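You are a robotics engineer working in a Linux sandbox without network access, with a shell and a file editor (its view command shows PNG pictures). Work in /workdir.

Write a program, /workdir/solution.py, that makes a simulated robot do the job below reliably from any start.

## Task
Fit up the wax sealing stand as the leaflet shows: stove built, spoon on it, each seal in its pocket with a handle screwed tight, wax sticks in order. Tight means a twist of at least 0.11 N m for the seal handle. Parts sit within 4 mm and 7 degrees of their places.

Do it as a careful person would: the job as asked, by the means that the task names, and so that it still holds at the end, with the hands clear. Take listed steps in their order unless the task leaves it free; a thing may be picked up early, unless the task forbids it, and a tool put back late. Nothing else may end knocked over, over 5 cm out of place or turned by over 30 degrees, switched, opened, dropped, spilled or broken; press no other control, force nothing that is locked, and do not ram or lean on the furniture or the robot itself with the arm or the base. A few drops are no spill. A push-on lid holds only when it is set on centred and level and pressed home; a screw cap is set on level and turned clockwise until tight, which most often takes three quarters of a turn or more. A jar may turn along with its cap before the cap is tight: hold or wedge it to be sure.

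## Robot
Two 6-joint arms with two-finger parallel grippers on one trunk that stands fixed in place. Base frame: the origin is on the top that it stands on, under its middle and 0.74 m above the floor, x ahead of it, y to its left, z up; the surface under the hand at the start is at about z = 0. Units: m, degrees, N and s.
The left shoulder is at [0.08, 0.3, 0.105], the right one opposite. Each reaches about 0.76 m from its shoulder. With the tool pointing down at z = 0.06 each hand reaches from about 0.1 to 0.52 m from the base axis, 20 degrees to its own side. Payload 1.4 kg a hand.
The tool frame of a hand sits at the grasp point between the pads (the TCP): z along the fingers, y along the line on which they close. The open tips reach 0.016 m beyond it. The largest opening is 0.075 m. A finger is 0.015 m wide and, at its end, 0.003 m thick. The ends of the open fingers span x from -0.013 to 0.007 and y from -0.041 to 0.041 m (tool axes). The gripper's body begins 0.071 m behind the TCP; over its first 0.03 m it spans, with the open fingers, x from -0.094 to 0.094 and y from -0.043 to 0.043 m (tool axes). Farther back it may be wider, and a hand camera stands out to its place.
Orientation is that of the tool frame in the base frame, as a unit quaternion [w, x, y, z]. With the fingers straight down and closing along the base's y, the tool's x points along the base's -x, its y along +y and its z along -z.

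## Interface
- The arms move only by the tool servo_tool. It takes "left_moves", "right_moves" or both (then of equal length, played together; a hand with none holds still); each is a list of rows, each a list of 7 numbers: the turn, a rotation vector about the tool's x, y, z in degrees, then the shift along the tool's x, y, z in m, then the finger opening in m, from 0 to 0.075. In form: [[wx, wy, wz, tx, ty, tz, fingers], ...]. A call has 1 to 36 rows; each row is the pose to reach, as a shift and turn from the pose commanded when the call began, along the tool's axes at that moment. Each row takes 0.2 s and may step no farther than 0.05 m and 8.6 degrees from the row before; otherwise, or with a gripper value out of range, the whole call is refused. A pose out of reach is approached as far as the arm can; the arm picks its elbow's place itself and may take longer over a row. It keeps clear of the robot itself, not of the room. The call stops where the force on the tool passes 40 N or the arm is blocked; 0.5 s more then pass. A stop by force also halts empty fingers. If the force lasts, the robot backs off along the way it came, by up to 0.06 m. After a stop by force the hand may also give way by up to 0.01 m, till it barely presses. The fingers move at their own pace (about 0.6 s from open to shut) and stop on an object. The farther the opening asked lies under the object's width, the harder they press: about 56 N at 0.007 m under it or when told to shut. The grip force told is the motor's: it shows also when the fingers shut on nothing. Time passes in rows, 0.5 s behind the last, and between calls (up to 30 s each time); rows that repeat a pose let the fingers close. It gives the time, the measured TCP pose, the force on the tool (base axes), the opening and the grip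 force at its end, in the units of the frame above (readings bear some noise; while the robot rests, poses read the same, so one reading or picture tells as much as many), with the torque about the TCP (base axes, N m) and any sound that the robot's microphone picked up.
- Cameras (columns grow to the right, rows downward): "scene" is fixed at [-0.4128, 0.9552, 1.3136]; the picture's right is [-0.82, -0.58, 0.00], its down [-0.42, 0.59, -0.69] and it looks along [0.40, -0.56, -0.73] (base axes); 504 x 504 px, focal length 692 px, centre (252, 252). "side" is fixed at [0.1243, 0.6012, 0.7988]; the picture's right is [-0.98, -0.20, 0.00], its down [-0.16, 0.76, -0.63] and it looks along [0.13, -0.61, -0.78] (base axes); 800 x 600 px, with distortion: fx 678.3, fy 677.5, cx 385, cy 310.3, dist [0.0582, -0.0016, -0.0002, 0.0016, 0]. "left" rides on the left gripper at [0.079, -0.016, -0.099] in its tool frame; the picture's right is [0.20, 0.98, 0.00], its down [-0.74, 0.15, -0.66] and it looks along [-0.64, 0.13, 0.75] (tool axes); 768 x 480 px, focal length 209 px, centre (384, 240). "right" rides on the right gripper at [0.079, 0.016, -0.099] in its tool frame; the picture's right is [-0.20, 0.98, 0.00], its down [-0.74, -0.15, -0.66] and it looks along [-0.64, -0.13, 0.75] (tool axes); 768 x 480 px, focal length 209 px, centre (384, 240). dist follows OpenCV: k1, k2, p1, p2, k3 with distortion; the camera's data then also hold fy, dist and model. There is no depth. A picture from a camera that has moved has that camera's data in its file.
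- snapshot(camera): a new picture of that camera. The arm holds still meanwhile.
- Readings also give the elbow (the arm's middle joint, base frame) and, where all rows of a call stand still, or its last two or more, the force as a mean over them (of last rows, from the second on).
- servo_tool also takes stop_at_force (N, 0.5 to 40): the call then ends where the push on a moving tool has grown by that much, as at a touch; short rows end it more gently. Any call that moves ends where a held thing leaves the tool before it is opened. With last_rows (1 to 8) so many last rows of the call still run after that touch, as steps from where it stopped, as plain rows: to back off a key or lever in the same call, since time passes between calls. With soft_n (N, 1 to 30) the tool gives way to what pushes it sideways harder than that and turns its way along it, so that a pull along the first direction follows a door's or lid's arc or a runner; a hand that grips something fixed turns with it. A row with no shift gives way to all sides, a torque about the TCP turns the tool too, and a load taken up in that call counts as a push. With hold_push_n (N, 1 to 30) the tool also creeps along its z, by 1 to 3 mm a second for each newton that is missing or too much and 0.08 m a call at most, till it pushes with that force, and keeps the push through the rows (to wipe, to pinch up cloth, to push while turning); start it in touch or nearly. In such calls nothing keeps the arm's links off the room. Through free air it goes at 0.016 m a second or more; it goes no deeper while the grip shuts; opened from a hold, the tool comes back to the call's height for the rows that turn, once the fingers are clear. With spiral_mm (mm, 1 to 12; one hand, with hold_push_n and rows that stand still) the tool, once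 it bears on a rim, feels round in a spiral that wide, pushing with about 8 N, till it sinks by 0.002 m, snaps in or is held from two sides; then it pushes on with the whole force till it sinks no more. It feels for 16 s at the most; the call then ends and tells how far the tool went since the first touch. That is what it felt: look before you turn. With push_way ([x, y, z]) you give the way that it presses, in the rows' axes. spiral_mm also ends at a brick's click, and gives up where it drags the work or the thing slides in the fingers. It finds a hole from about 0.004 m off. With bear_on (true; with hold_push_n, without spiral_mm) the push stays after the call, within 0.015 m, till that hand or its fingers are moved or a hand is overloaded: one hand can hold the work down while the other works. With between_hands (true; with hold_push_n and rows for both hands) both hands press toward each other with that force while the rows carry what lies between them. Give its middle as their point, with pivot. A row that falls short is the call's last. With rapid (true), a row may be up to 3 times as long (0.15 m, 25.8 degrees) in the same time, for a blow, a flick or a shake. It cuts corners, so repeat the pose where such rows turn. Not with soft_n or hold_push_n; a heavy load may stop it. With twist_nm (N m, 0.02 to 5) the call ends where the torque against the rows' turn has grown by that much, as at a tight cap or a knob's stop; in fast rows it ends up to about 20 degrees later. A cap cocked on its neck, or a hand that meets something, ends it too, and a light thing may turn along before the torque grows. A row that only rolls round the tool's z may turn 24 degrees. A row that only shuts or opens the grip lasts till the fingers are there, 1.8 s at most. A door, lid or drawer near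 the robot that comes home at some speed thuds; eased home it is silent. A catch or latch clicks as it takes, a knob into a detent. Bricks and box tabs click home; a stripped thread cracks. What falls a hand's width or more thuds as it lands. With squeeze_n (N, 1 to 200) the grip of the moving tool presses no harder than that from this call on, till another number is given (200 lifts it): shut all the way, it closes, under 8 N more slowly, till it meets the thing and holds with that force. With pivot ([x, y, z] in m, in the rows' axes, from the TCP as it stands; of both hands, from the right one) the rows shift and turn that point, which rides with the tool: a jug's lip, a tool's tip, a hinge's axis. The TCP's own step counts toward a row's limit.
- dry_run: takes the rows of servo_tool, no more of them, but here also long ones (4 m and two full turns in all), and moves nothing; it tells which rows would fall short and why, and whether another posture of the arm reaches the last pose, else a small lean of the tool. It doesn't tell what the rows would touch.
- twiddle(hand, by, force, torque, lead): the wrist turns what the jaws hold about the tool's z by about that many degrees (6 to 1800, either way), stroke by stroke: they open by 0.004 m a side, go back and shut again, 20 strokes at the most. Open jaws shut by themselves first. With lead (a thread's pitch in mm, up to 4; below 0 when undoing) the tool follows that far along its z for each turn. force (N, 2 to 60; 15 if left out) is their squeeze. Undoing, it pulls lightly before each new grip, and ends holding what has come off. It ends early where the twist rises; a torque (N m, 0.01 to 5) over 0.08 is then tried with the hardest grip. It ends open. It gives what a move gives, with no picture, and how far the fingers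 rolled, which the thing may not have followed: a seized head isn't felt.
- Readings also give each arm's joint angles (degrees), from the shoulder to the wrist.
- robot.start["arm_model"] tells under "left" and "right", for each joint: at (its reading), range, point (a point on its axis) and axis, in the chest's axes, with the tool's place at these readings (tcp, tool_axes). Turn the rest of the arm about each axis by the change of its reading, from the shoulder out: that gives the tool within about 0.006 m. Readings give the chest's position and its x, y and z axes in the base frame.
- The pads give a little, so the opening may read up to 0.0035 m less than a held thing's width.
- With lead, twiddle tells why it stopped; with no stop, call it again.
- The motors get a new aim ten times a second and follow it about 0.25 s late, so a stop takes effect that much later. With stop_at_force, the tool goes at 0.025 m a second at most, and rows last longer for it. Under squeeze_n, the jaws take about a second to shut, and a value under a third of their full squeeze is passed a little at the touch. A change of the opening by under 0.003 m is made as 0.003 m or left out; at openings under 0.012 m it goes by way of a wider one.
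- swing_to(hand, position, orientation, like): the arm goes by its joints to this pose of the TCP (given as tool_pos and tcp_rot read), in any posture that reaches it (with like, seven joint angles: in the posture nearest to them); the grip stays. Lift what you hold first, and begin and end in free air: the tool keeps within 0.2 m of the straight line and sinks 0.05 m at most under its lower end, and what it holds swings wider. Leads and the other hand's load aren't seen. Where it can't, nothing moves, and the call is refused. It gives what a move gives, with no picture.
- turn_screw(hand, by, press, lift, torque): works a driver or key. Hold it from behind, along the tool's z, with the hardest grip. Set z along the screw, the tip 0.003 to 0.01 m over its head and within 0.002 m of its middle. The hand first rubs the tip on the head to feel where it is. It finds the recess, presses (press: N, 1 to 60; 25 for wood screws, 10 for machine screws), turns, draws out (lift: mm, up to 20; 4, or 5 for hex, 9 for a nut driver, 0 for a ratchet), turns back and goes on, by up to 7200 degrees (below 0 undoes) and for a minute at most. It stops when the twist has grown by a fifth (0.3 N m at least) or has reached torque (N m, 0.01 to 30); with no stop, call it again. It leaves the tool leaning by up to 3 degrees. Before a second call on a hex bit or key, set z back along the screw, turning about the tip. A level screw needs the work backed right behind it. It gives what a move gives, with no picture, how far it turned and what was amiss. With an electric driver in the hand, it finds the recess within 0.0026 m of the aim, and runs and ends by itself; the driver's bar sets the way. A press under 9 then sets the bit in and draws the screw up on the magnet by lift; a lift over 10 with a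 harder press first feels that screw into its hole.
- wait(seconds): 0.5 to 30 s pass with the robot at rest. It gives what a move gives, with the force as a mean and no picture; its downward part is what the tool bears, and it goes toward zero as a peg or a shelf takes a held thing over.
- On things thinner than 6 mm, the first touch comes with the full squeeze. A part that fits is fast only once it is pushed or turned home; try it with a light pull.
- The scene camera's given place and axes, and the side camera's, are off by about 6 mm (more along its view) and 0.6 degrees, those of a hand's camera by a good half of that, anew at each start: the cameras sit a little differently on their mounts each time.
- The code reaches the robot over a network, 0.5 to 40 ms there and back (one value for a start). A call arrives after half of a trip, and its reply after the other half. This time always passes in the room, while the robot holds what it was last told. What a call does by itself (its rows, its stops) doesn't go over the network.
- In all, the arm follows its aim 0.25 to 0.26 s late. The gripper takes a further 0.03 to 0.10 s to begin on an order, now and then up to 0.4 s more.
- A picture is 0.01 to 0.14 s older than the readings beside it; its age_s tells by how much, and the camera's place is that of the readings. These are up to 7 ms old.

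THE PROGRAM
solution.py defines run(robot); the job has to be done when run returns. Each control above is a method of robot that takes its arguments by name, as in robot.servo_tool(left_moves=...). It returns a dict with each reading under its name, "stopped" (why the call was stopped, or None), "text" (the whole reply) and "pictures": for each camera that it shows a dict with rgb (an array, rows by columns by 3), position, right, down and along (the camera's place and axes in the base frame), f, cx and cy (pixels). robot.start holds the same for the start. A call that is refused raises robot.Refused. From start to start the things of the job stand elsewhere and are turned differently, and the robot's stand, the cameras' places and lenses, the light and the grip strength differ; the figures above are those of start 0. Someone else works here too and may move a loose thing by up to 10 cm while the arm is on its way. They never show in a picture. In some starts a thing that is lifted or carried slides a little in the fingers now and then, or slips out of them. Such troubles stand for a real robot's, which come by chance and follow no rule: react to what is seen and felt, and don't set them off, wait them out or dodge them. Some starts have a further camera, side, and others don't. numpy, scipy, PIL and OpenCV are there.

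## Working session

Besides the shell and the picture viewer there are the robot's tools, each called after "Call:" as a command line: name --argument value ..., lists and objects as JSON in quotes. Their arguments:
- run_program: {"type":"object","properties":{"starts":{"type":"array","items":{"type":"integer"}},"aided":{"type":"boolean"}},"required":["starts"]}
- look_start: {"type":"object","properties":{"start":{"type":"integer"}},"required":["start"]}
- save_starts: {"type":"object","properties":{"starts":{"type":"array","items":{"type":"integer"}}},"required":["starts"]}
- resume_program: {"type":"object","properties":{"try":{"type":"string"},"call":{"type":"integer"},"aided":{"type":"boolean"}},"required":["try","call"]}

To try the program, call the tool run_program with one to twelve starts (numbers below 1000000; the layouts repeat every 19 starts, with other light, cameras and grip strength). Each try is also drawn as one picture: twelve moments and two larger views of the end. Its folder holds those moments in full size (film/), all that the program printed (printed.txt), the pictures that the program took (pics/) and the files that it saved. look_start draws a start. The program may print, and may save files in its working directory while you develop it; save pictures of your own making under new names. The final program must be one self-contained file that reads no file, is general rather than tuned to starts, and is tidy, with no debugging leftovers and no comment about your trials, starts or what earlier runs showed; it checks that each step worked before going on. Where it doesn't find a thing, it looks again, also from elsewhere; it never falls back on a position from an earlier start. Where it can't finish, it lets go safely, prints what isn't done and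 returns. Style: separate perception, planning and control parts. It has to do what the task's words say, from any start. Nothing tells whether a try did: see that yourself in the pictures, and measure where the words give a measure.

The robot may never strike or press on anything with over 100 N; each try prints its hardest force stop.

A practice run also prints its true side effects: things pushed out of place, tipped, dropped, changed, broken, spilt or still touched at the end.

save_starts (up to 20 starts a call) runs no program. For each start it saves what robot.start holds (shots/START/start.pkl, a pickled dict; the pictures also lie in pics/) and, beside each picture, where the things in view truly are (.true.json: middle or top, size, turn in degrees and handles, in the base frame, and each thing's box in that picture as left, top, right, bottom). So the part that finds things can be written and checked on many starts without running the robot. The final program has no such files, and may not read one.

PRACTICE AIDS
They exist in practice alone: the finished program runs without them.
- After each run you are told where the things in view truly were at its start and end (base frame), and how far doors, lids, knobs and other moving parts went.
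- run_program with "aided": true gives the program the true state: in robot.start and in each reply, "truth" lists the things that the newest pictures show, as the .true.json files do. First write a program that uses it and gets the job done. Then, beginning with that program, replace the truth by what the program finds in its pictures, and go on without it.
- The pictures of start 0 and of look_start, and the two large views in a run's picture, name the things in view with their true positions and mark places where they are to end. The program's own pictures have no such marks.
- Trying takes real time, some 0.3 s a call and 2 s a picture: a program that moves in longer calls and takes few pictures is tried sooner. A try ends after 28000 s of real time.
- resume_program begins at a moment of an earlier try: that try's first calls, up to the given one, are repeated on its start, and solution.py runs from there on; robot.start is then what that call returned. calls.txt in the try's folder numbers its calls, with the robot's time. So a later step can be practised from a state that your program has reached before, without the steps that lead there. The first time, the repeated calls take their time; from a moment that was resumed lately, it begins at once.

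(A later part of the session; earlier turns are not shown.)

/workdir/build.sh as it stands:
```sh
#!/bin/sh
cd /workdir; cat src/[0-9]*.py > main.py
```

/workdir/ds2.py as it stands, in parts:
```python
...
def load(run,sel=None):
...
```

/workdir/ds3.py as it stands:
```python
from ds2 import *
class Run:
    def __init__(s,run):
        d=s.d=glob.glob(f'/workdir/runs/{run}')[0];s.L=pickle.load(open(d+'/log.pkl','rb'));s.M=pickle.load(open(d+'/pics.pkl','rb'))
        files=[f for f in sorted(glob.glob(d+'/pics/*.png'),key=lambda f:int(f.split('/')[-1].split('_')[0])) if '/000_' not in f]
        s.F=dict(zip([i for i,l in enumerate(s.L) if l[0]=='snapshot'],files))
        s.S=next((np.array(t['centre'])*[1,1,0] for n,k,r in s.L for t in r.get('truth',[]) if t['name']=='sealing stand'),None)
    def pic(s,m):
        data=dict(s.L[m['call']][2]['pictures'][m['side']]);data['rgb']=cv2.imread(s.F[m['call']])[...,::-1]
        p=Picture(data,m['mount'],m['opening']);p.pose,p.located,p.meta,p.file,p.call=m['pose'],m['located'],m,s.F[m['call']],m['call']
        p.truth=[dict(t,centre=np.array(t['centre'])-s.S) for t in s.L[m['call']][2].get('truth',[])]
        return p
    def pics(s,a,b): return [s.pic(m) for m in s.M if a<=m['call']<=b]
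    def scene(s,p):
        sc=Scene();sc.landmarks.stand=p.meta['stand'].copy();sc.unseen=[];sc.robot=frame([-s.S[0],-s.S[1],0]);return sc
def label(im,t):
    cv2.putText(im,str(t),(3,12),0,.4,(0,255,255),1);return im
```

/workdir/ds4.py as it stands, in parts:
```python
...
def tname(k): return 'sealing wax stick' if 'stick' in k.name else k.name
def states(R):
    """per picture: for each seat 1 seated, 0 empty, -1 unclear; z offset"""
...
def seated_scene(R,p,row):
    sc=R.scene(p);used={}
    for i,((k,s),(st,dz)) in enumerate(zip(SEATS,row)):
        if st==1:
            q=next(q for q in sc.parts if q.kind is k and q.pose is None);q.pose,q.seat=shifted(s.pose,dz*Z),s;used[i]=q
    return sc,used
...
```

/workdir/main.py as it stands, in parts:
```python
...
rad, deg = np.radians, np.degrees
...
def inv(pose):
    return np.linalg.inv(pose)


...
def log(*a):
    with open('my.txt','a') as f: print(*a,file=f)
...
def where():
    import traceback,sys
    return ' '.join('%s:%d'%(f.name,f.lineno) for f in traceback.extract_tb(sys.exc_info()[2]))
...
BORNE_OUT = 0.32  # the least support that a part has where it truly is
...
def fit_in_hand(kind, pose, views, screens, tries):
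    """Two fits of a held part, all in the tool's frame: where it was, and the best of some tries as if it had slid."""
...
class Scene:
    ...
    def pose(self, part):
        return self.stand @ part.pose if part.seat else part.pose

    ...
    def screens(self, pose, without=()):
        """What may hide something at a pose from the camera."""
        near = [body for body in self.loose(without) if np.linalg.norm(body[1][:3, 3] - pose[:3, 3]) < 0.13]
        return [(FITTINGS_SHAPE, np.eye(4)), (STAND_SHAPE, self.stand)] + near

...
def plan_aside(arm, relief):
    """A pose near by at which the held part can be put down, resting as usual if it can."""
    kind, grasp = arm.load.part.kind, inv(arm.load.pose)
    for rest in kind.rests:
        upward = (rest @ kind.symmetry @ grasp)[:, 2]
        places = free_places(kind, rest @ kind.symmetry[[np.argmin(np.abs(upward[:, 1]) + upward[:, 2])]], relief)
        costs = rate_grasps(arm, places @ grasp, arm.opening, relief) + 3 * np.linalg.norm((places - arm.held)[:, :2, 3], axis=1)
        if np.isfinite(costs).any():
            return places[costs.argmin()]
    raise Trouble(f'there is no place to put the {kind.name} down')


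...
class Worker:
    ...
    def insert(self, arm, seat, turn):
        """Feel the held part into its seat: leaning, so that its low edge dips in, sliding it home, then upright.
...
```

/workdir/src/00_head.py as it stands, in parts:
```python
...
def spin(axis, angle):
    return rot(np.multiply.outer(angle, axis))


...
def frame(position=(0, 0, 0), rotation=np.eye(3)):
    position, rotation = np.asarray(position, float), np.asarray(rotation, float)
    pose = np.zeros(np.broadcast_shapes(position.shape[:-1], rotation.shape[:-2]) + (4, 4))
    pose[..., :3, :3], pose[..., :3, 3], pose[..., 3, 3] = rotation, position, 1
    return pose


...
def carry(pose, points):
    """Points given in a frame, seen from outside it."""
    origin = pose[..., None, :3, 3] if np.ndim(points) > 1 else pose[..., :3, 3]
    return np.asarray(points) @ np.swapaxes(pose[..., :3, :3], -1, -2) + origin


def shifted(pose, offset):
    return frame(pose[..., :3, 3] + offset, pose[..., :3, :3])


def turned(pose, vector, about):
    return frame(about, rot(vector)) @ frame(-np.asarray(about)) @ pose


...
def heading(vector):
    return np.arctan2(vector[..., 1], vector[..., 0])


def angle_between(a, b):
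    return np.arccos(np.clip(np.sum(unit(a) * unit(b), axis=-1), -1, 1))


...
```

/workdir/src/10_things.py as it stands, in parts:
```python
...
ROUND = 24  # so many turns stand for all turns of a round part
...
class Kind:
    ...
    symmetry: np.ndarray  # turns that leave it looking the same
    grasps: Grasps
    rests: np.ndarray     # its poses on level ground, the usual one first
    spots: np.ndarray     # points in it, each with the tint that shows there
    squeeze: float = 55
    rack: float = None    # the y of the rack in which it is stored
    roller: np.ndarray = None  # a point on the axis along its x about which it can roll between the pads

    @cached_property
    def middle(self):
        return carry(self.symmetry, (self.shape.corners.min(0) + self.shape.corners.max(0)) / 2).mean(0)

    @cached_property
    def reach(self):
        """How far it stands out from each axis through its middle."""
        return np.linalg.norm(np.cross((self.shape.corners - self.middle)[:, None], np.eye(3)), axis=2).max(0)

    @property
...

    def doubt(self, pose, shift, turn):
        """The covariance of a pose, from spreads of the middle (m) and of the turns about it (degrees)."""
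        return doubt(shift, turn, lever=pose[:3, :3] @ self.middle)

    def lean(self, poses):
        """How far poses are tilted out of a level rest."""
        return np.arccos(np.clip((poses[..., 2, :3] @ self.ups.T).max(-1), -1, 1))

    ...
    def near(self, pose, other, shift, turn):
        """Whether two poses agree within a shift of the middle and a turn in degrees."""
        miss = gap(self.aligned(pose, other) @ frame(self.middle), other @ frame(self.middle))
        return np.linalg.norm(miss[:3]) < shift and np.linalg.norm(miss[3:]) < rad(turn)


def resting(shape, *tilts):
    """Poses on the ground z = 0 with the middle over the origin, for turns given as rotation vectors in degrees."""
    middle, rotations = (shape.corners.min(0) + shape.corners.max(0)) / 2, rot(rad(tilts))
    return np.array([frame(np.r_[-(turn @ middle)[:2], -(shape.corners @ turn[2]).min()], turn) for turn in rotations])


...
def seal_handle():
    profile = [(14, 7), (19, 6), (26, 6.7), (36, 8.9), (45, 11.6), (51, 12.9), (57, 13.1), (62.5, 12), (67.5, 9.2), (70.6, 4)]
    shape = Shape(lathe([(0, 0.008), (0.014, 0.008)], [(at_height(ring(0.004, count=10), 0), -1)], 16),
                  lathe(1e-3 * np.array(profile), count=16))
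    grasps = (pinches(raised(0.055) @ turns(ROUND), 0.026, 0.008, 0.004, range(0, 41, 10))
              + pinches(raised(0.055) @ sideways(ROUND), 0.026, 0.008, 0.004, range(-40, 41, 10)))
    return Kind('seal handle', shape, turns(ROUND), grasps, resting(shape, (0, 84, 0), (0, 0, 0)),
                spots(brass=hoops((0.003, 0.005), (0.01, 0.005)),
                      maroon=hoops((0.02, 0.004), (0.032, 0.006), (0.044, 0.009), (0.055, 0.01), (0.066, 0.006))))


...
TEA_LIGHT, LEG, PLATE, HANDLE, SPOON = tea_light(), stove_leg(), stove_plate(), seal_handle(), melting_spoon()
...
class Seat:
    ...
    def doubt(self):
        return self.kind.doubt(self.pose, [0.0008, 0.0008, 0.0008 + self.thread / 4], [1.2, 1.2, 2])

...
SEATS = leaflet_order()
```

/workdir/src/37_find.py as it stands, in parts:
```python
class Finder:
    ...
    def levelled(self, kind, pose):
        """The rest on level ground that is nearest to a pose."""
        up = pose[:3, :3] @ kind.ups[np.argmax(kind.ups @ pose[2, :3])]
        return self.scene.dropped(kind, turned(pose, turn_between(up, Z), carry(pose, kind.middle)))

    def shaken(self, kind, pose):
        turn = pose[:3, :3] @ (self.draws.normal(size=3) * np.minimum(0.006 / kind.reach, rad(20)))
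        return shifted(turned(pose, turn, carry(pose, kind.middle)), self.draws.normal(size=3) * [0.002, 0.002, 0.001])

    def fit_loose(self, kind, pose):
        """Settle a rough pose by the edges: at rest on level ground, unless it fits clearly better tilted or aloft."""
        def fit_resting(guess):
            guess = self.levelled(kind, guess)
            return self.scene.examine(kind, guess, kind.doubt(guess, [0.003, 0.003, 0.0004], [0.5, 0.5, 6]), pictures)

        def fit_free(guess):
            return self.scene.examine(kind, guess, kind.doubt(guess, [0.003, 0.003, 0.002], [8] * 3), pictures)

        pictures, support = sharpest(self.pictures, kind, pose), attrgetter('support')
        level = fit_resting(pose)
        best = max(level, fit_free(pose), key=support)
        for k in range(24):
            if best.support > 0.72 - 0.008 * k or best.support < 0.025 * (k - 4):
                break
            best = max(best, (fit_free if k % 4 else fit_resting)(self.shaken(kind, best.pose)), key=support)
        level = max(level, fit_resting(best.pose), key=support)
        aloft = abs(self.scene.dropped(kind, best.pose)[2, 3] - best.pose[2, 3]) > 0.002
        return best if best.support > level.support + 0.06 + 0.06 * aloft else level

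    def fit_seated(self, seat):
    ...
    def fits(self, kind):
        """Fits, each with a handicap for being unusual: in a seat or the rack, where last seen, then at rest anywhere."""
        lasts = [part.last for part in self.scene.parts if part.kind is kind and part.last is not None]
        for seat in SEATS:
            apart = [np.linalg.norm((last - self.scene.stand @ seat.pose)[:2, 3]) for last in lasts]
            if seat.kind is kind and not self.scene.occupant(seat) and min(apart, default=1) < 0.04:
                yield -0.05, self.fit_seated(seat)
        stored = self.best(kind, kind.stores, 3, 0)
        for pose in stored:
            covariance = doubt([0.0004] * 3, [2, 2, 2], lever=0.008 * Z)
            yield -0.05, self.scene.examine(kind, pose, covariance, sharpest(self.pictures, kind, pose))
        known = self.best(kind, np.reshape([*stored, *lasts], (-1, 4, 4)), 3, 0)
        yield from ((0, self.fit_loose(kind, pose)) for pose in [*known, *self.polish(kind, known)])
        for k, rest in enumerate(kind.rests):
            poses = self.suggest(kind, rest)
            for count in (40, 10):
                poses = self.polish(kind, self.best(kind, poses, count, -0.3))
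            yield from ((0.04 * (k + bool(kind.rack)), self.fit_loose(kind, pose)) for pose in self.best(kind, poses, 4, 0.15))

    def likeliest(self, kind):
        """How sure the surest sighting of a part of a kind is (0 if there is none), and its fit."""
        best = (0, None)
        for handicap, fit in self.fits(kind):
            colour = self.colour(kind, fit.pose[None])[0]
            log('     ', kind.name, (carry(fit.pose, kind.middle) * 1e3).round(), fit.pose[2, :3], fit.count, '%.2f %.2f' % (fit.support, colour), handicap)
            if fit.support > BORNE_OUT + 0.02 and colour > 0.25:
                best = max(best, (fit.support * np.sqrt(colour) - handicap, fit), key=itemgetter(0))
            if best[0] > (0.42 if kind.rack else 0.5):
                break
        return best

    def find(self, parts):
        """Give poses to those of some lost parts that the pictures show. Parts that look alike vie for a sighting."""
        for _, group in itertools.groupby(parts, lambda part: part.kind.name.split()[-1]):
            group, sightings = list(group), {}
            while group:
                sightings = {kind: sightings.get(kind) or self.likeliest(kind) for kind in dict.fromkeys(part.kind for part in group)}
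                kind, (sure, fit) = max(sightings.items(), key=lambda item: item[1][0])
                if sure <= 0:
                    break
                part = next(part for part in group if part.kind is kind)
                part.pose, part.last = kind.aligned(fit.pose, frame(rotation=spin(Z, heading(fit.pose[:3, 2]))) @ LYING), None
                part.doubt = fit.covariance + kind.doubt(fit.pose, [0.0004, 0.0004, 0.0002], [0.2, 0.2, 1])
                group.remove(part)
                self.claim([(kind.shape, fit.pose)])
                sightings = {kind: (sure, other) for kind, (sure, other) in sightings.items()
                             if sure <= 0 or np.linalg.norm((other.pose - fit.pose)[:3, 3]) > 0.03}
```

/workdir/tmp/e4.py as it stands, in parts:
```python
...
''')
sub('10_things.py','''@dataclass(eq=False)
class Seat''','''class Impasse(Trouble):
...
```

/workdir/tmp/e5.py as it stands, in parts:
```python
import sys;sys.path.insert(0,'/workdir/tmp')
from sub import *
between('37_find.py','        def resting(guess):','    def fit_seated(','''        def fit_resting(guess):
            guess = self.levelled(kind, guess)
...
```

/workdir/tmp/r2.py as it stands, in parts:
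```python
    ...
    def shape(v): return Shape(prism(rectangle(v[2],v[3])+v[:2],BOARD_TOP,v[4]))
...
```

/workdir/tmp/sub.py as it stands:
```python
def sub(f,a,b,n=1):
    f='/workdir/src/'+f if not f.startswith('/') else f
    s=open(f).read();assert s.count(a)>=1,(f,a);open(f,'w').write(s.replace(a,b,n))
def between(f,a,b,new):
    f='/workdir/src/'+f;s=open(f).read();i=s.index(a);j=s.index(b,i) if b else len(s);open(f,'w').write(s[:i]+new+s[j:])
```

```bash
cd /workdir && (./py tmp/t_find.py s 6 | grep -i "      .* seal " ; echo;./py tmp/t_find.py v 7 | grep -i "      melting"; echo;  ./py tmp/t_find.py v 4 | grep -i "      red")
```

```text
      square seal [-110. -158.   22.] [-0.  0.  1.] 298 0.30 0.69 0.0
      square seal [  73. -222.   23.] [-0. -0.  1.] 351 0.36 0.69 0.0
      square seal [ -82. -207.   23.] [-0. -0.  1.] 317 0.68 0.61 0.0
      hexagon seal [-109. -159.   23.] [-0. -0.  1.] 297 0.70 0.74 0.0
      oval seal [  77. -224.   19.] [ 1. -0.  0.] 296 0.59 0.78 0.0

      melting spoon [-218.  206.   14.] [-0.   0.8  0.6] 536 0.53 0.60 0.0
      melting spoon [-300.  191.    7.] [-0.1  0.4  0.9] 569 0.39 0.33 0.0
      melting spoon [-296.  210.    2.] [-0.2  0.3  0.9] 596 0.36 0.27 0.0
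      melting spoon [119. -55.   8.] [ 0.  -0.6  0.8] 655 0.39 0.00 0.0

      red wax stick [ 16. 265.  54.] [-0. -0.  1.] 272 0.30 0.22 -0.05
      red wax stick [ 16. 268.  54.] [0.2 0.  1. ] 286 0.43 0.29 0
      red wax stick [ 13. 267.  54.] [0.2 0.  1. ] 252 0.62 0.40 0
      red wax stick [ 26. 274.  14.] [-1.  0. -0.] 185 0.24 -0.18 0.04
      red wax stick [  43. -314.   44.] [-0.7  0.3 -0.7] 194 0.19 0.23 0.04
      red wax stick [  53. -303.   14.] [-1. -0. -0.] 420 0.13 -0.04 0.04
      red wax stick [ 38. 281.  14.] [-1.  0.  0.] 191 0.26 -0.21 0.04
      red wax stick [ 11. 265.  54.] [-0.1  0.   1. ] 277 0.64 0.49 0.08
```

```bash
cd /workdir && cat > tmp/e6.py <<'E'
import sys;sys.path.insert(0,'/workdir/tmp')
from sub import *
between('37_find.py','        level = fit_resting(pose)','        aloft =','''        level = fit_resting(pose)
        for k in range(10):
            if 0.04 * (k - 2) < level.support < 0.72 - 0.015 * k:
                level = max(level, fit_resting(self.shaken(kind, (pose, level.pose)[k % 2])), key=support)
        best = max(level, fit_free(pose), key=support)
        for k in range(36):
            if min(0.025 * (k - 4), 0.36) < best.support < 0.7 - 0.004 * k:
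                best = max(best, fit_free(self.shaken(kind, (pose, best.pose, level.pose, best.pose)[k % 4])), key=support)
        level = max(level, fit_resting(best.pose), key=support)
''')
sub('37_find.py','''            yield from ((0.04 * (k + bool(kind.rack)), self.fit_loose(kind, pose)) for pose in self.best(kind, poses, 4, 0.15))
''','''            yield from (self.fit_loose(kind, pose) for pose in self.best(kind, poses, 4, 0.15))
''')
sub('37_find.py','for k, rest in enumerate(kind.rests):','for rest in kind.rests:')
sub('37_find.py','yield from ((0, self.fit_loose(kind, pose)) for pose in [*known','yield from (self.fit_loose(kind, pose) for pose in [*known')
sub('37_find.py','yield -0.05, ','yield ',2)
sub('37_find.py','''Fits, each with a handicap for being unusual: in a seat or the rack, where last seen, then at rest anywhere.''','''Fits of a kind of part: in a seat or the rack, where one was last seen, then at rest anywhere.''')
between('37_find.py','    def likeliest(','    def find(','''    def is_usual(self, kind, pose):
        """Whether a part sits in a seat, stands in its rack, or rests in its usual way."""
        homes = [self.scene.stand @ seat.pose for seat in SEATS if seat.kind is kind] + list(kind.stores)
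        return (any(kind.near(pose, home, 0.005, 5) for home in homes)
                or not kind.rack and angle_between(pose[2, :3], (kind.rests[0] @ kind.symmetry)[:, 2, :3]).min() < rad(3)
                or kind is HANDLE and kind.lean(pose) < rad(8))

    def likeliest(self, kind):
        """How sure the surest sighting of a part of a kind is (0 if there is none), and its fit."""
        best = (0, None)
        for fit in self.fits(kind):
            colour, usual = self.colour(kind, fit.pose[None])[0], self.is_usual(kind, fit.pose)
            log('     ', kind.name, (carry(fit.pose, kind.middle) * 1e3).round(), fit.pose[2, :3], fit.count, '%.2f %.2f' % (fit.support, colour), usual)
            if fit.support > BORNE_OUT + 0.02 and colour > 0.25:
                best = max(best, (fit.support * np.sqrt(colour) - 0.06 * (not usual), fit), key=itemgetter(0))
            if best[0] > (0.38 if kind.rack else 0.5):
                break
        return best

''')
sub('37_find.py','''                or not kind.rack and angle_between(pose[2, :3], (kind.rests[0] @ kind.symmetry)[:, 2, :3]).min() < rad(3)
                or kind is HANDLE and kind.lean(pose) < rad(8))''','''                or not kind.rack and kind.lean(pose) < rad(3) and abs((pose - kind.rests[0])[2, 2]) < 0.3)''')
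sub('10_things.py',"resting(shape, (0, 84, 0), (0, 0, 0))","resting(shape, (0, 84.7, 0), (0, 0, 0))")
between('10_things.py',"    @cached_property\n    def ups(","    def doubt(",'''    def nearest_up(self, poses):
        """The direction in the part that points up in the level rest nearest to each pose."""
        ups = poses[..., 2, :3]
        if len(self.symmetry) == ROUND:
            rests = carry(frame(rotation=spin(Z, heading(ups))), np.abs(self.rests[:, 2, :3]))
        else:
            rests = (self.rests[:, None] @ self.symmetry)[..., 2, :3].reshape(-1, 3) + 0 * ups[..., None, :]
        return np.take_along_axis(rests, np.sum(rests * ups[..., None, :], -1).argmax(-1)[..., None, None], -2)[..., 0, :]

''')
sub('10_things.py',"np.arccos(np.clip((poses[..., 2, :3] @ self.ups.T).max(-1), -1, 1))","angle_between(poses[..., 2, :3], self.nearest_up(poses))")
sub('37_find.py',"kind.ups[np.argmax(kind.ups @ pose[2, :3])]","kind.nearest_up(pose)")
E
./py tmp/e6.py && ./build.sh && time sh tmp/allfind.sh
```

```text
017_start22 22 20s
 seadle [0 0 -1] t85/85 | seadle [1 0 -1] t85/85 | seadle [0 0 0] t85/85 | stoate [-6 -3 0] t0/0
017_start24 24 34s
 seadle [-1 0 0] t85/85 | seadle [0 1 0] t85/84 | seadle [0 -1 0] t95/94 | stoate [4 -6 0] t0/0
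017_start27 25 16s
 seadle [1 0 -1] t85/85 | seadle [1 1 -1] t85/85 | meloon [0 0 -1] t8/10 | stoate [6 1 0] t0/0
017_start28 25 21s
 seadle [0 0 0] t85/84 | seadle [0 0 0] t85/84 | seadle [1 0 0] t85/84 | stoate [4 6 1] t16/16
017_start22 14 18s
 seadle [0 0 -1] t85/85 | seadle [1 0 -1] t85/85 | seadle [0 0 0] t85/85 | stoate [-6 -3 0] t0/0
017_start24 14 39s
 seadle [0 1 0] t85/84 | seadle [-1 0 0] t85/85 | seadle [-1 -1 0] t95/94 | stoate [4 -6 0] t0/0
017_start27 14 15s
 seadle [1 0 -1] t85/85 | seadle [1 1 -1] t85/85 | meloon [0 0 -1] t8/10 | stoate [6 1 0] t0/0
017_start28 16 21s
 seadle [0 0 0] t85/84 | seadle [0 0 0] t85/84 | seadle [2 -1 -1] t85/84 | stoate [4 6 1] t16/16
017_start29 24 30s
 redick [0 0 0] t6/6 | seadle [0 0 1] t83/85 | seadle [0 0 -1] t85/84 | seadle [1 0 -2] t102/101 | meloon [1 0 0] t36/39 | stoate [5 -4 2] t14/14
017_start31 23 17s
 seadle [0 0 -1] t95/95 | seadle [0 -1 -1] t85/85 | seadle [1 0 -1] t85/85 | stoate [6 2 2] t15/15 | teaght [0 0 2] t2/0
017_start33 23 20s
 seadle [0 0 -1] t85/85 | seadle [1 -1 0] t85/84 | seadle [0 0 0] t85/85 | meloon [0 0 0] t18/20 | stoate [4 6 0] t0/0 | teaght [-1 0 1] t25/25
017_start37 24 16s
 seadle [0 0 0] t85/85 | seadle [0 0 0] t77/77 | seadle [0 0 0] t85/84 | meloon [0 -1 -1] t23/23 | stoate [-1 6 0] t0/0
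017_start29 15 27s
 redick [2 2 0] t9/6 | seadle [0 0 0] t85/84 | seadle [1 0 0] t85/85 | seadle [0 1 0] t103/101 | meloon [1 0 -1] t38/39 | stoate [5 -4 1] t14/14
017_start31 15 26s
 seadle [0 -1 -2] t85/85 | seadle [1 -1 -1] t85/85 | seadle [-1 0 0] t96/95 | stoate [6 2 1] t15/15
017_start33 14 12s
 seadle [0 0 0] t85/85 | seadle [1 0 0] t85/85 | seadle [1 0 0] t85/84 | meloon [0 0 0] t21/20 | stoate [4 6 0] t0/0 | teaght [-1 1 1] t26/25
017_start37 14 15s
 seadle [0 0 0] t85/85 | seadle [0 -1 0] t85/84 | seadle [0 0 0] t77/77 | meloon [0 -1 -1] t22/23 | stoate [-1 6 0] t0/0
real	3m12.925s
user	5m38.878s
sys	0m1.840s
```

```bash
cd /workdir && cat > tmp/e7.py <<'E'
import sys;sys.path.insert(0,'/workdir/tmp')
from sub import *
sub('10_things.py',"(0, 84.7, 0)","(0, 84.5, 0)")
E
./py tmp/e7.py; ./build.sh; cat > tmp/r11.py <<'E'
from ds4 import *
rows=[];rng=np.random.default_rng(1)
for run in sys.argv[2:]:
    R=Run(run);S=states(R);n=0
    for j,m in enumerate(R.M):
        if not m['load'] or j%2: continue
        name,P=m['load'];k=KINDS[name];W=m['tool']@P;c=carry(W,k.middle)
        ts=[t for t in R.L[m['call']][2].get('truth',[]) if t['name']==tname(k)]
        if not ts: continue
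        t=min(ts,key=lambda t:np.linalg.norm(t['centre']-R.S-c))
        if k is not PLATE and (np.linalg.norm(t['centre']-R.S-c)>.0017 or abs(t['tilt']-deg(angle_between(W[:3,2],Z)))>1.6 and k is not SPOON): continue
        if not R.M[j-1]['load']: continue
        p=R.pic(m);sc,_=seated_scene(R,p,S[m['call']]);scr=[(s,inv(m['tool'])@q) for s,q in sc.screens(W)]
        out=[]
        for step in ([0]*6,[.004,0,0,0,0,0],[0,0,.004,0,0,0],[0,0,0,0,rad(5),0]):
            step=np.array(step,float)*rng.choice([-1,1]);K=shifted(turned(P,step[3:],0*Z),step[:3])
            kept,best=fit_in_hand(k,K,[(p,p.mount)],scr,20)
            sl=[np.linalg.norm(carry(f.pose-K,k.shape.corners),axis=1).max() for f in (kept,best)]
            out.append((kept.support,best.support,*sl))
        rows.append((name.split()[-1],run[-1],m['call'],out))
pickle.dump(rows,open(sys.argv[1],'wb'))
E
time (./py tmp/r11.py tmp/sa.pkl 018_start1 018_start3 & ./py tmp/r11.py tmp/sb.pkl 018_start2 018_start4; wait); cat > tmp/r12.py <<'E'
import pickle,numpy as np
np.set_printoptions(precision=2,suppress=True,linewidth=200)
A=sum([pickle.load(open(f,'rb')) for f in ('tmp/sa.pkl','tmp/sb.pkl')],[])
for n in dict.fromkeys(r[0] for r in A):
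    B=np.array([r[3] for r in A if r[0]==n]);s=n.ljust(7)+'%3d'%len(B)+f' sup {np.percentile(B[:,0,0],[0,5,50])}'
    for mg in (.04,.06,.1):
        sl=np.where(B[...,1]>B[...,0]+mg,B[...,3],B[...,2]);d=(sl>.002)|(B[...,0]<.3)
        s+=f' m{mg} {d.mean(0)}'
    print(s)
E
./py tmp/r12.py
```

```text
Traceback (most recent call last):
  File "/workdir/tmp/r11.py", line 1, in <module>
    from ds4 import *
  File "/workdir/ds4.py", line 3, in <module>
    SEATS=[(TEA_LIGHT,LIGHT_SEAT),*[(LEG,s) for s in LEG_SEATS],(PLATE,PLATE_SEAT),*[(SEALS[n],s) for n,s in SEAL_SEATS.items()],*[(HANDLE,s) for s in HANDLE_SEATS.values()],(SPOON,SPOON_SEAT),*[(STICKS[c],s) for c,s in STICK_SEATS.items()]]
                      ^^^^^^^^^^
NameError: name 'LIGHT_SEAT' is not defined
Traceback (most recent call last):
  File "/workdir/tmp/r11.py", line 1, in <module>
    from ds4 import *
  File "/workdir/ds4.py", line 3, in <module>
    SEATS=[(TEA_LIGHT,LIGHT_SEAT),*[(LEG,s) for s in LEG_SEATS],(PLATE,PLATE_SEAT),*[(SEALS[n],s) for n,s in SEAL_SEATS.items()],*[(HANDLE,s) for s in HANDLE_SEATS.values()],(SPOON,SPOON_SEAT),*[(STICKS[c],s) for c,s in STICK_SEATS.items()]]
                      ^^^^^^^^^^
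NameError: name 'LIGHT_SEAT' is not defined

real	0m1.115s
user	0m1.031s
sys	0m0.121s
Traceback (most recent call last):
  File "/workdir/tmp/r12.py", line 4, in <module>
    for n in dict.fromkeys(r[0] for r in A):
             ~~~~~~~~~~~~~^^^^^^^^^^^^^^^^^
  File "/workdir/tmp/r12.py", line 4, in <genexpr>
    for n in dict.fromkeys(r[0] for r in A):
                           ~^^^
KeyError: 0
```

```bash
cd /workdir && ls && wc -l src/* && cat build.sh && cat solution.py && cat ds4.py && cat tmp/r11.py && cat tmp/r12.py
```

```text
__pycache__
ana1.py
ana2.py
ba.py
ba_run.py
build.sh
dev.py
ds2.py
ds3.py
ds4.py
errm.py
errm2.py
fing.py
fing2.py
fixd.py
kin.py
loc0.py
loc_run.py
main.py
mkds.py
orth.py
pics
py
replay.py
runs
shots
shp.py
solution.py
src
start0
t1.py
tmp
tools_cam.py
tools_mont.py
xp.py
   149 src/00_head.py
    15 src/01_dev.py
    73 src/05_solid.py
   350 src/10_things.py
   299 src/20_picture.py
    67 src/30_fit.py
   103 src/35_scene.py
   187 src/37_find.py
   172 src/40_kin.py
   255 src/45_plan.py
   190 src/60_arm.py
   346 src/70_skills.py
   111 src/80_job.py
  2317 total
#!/bin/sh
cd /workdir; cat src/[0-9]*.py > main.py
import sys,os; sys.path.insert(0,'/workdir')
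from xp import *
main.FORCE_WITNESS=os.getcwd().endswith('start2')
@wrapped
def run(robot):
    Job(robot).do()
"""seated parts by truth"""
from ds3 import *
SEATS=[(TEA_LIGHT,LIGHT_SEAT),*[(LEG,s) for s in LEG_SEATS],(PLATE,PLATE_SEAT),*[(SEALS[n],s) for n,s in SEAL_SEATS.items()],*[(HANDLE,s) for s in HANDLE_SEATS.values()],(SPOON,SPOON_SEAT),*[(STICKS[c],s) for c,s in STICK_SEATS.items()]]
def tname(k): return 'sealing wax stick' if 'stick' in k.name else k.name
def states(R):
    """per picture: for each seat 1 seated, 0 empty, -1 unclear; z offset"""
    out={};last=[(0,0)]*len(SEATS)
    for m in R.M:
        T=[dict(t,centre=np.array(t['centre'])-R.S) for t in R.L[m['call']][2].get('truth',[])];row=[]
        stand=level_frame(*m['stand'])
        for i,(k,s) in enumerate(SEATS):
            c=carry(stand@s.pose,(k.shape.corners.min(0)+k.shape.corners.max(0))/2 if k is PLATE else k.middle)
            ts=[t for t in T if t['name']==tname(k) and np.linalg.norm(t['centre']-c)<(.04 if k not in (LEG,) and 'stick' not in k.name else .025)]
            held=m['load'] and m['load'][0]==k.name and np.linalg.norm(carry(m['tool']@m['load'][1],k.middle)-c)<.04
            if held: st=(-1,0)
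            elif ts:
                t=ts[0];d=t['centre']-c
                ok=np.linalg.norm(d[:2])<(.016 if k is PLATE else .0035) and -.002-s.thread<d[2]<.002 and (t['tilt']<3 or k is SPOON)
                st=(1,min(0,max(d[2],-s.thread))) if ok else (-1,0)
            else: st=(0,0) if last[i][0]==0 else (-1,0)
            if ts or held: last[i]=st if st[0]==1 else (-1,0)
            row.append(st)
        out[m['call']]=row
    return out
def seated_scene(R,p,row):
    sc=R.scene(p);used={}
    for i,((k,s),(st,dz)) in enumerate(zip(SEATS,row)):
        if st==1:
            q=next(q for q in sc.parts if q.kind is k and q.pose is None);q.pose,q.seat=shifted(s.pose,dz*Z),s;used[i]=q
    return sc,used
RUNS18=['018_start%d'%i for i in (1,2,3,4)]
from ds4 import *
rows=[];rng=np.random.default_rng(1)
for run in sys.argv[2:]:
    R=Run(run);S=states(R);n=0
    for j,m in enumerate(R.M):
        if not m['load'] or j%2: continue
        name,P=m['load'];k=KINDS[name];W=m['tool']@P;c=carry(W,k.middle)
        ts=[t for t in R.L[m['call']][2].get('truth',[]) if t['name']==tname(k)]
        if not ts: continue
        t=min(ts,key=lambda t:np.linalg.norm(t['centre']-R.S-c))
        if k is not PLATE and (np.linalg.norm(t['centre']-R.S-c)>.0017 or abs(t['tilt']-deg(angle_between(W[:3,2],Z)))>1.6 and k is not SPOON): continue
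        if not R.M[j-1]['load']: continue
        p=R.pic(m);sc,_=seated_scene(R,p,S[m['call']]);scr=[(s,inv(m['tool'])@q) for s,q in sc.screens(W)]
        out=[]
        for step in ([0]*6,[.004,0,0,0,0,0],[0,0,.004,0,0,0],[0,0,0,0,rad(5),0]):
            step=np.array(step,float)*rng.choice([-1,1]);K=shifted(turned(P,step[3:],0*Z),step[:3])
            kept,best=fit_in_hand(k,K,[(p,p.mount)],scr,20)
            sl=[np.linalg.norm(carry(f.pose-K,k.shape.corners),axis=1).max() for f in (kept,best)]
            out.append((kept.support,best.support,*sl))
        rows.append((name.split()[-1],run[-1],m['call'],out))
pickle.dump(rows,open(sys.argv[1],'wb'))
import pickle,numpy as np
np.set_printoptions(precision=2,suppress=True,linewidth=200)
A=sum([pickle.load(open(f,'rb')) for f in ('tmp/sa.pkl','tmp/sb.pkl')],[])
for n in dict.fromkeys(r[0] for r in A):
    B=np.array([r[3] for r in A if r[0]==n]);s=n.ljust(7)+'%3d'%len(B)+f' sup {np.percentile(B[:,0,0],[0,5,50])}'
    for mg in (.04,.06,.1):
        sl=np.where(B[...,1]>B[...,0]+mg,B[...,3],B[...,2]);d=(sl>.002)|(B[...,0]<.3)
        s+=f' m{mg} {d.mean(0)}'
    print(s)
```

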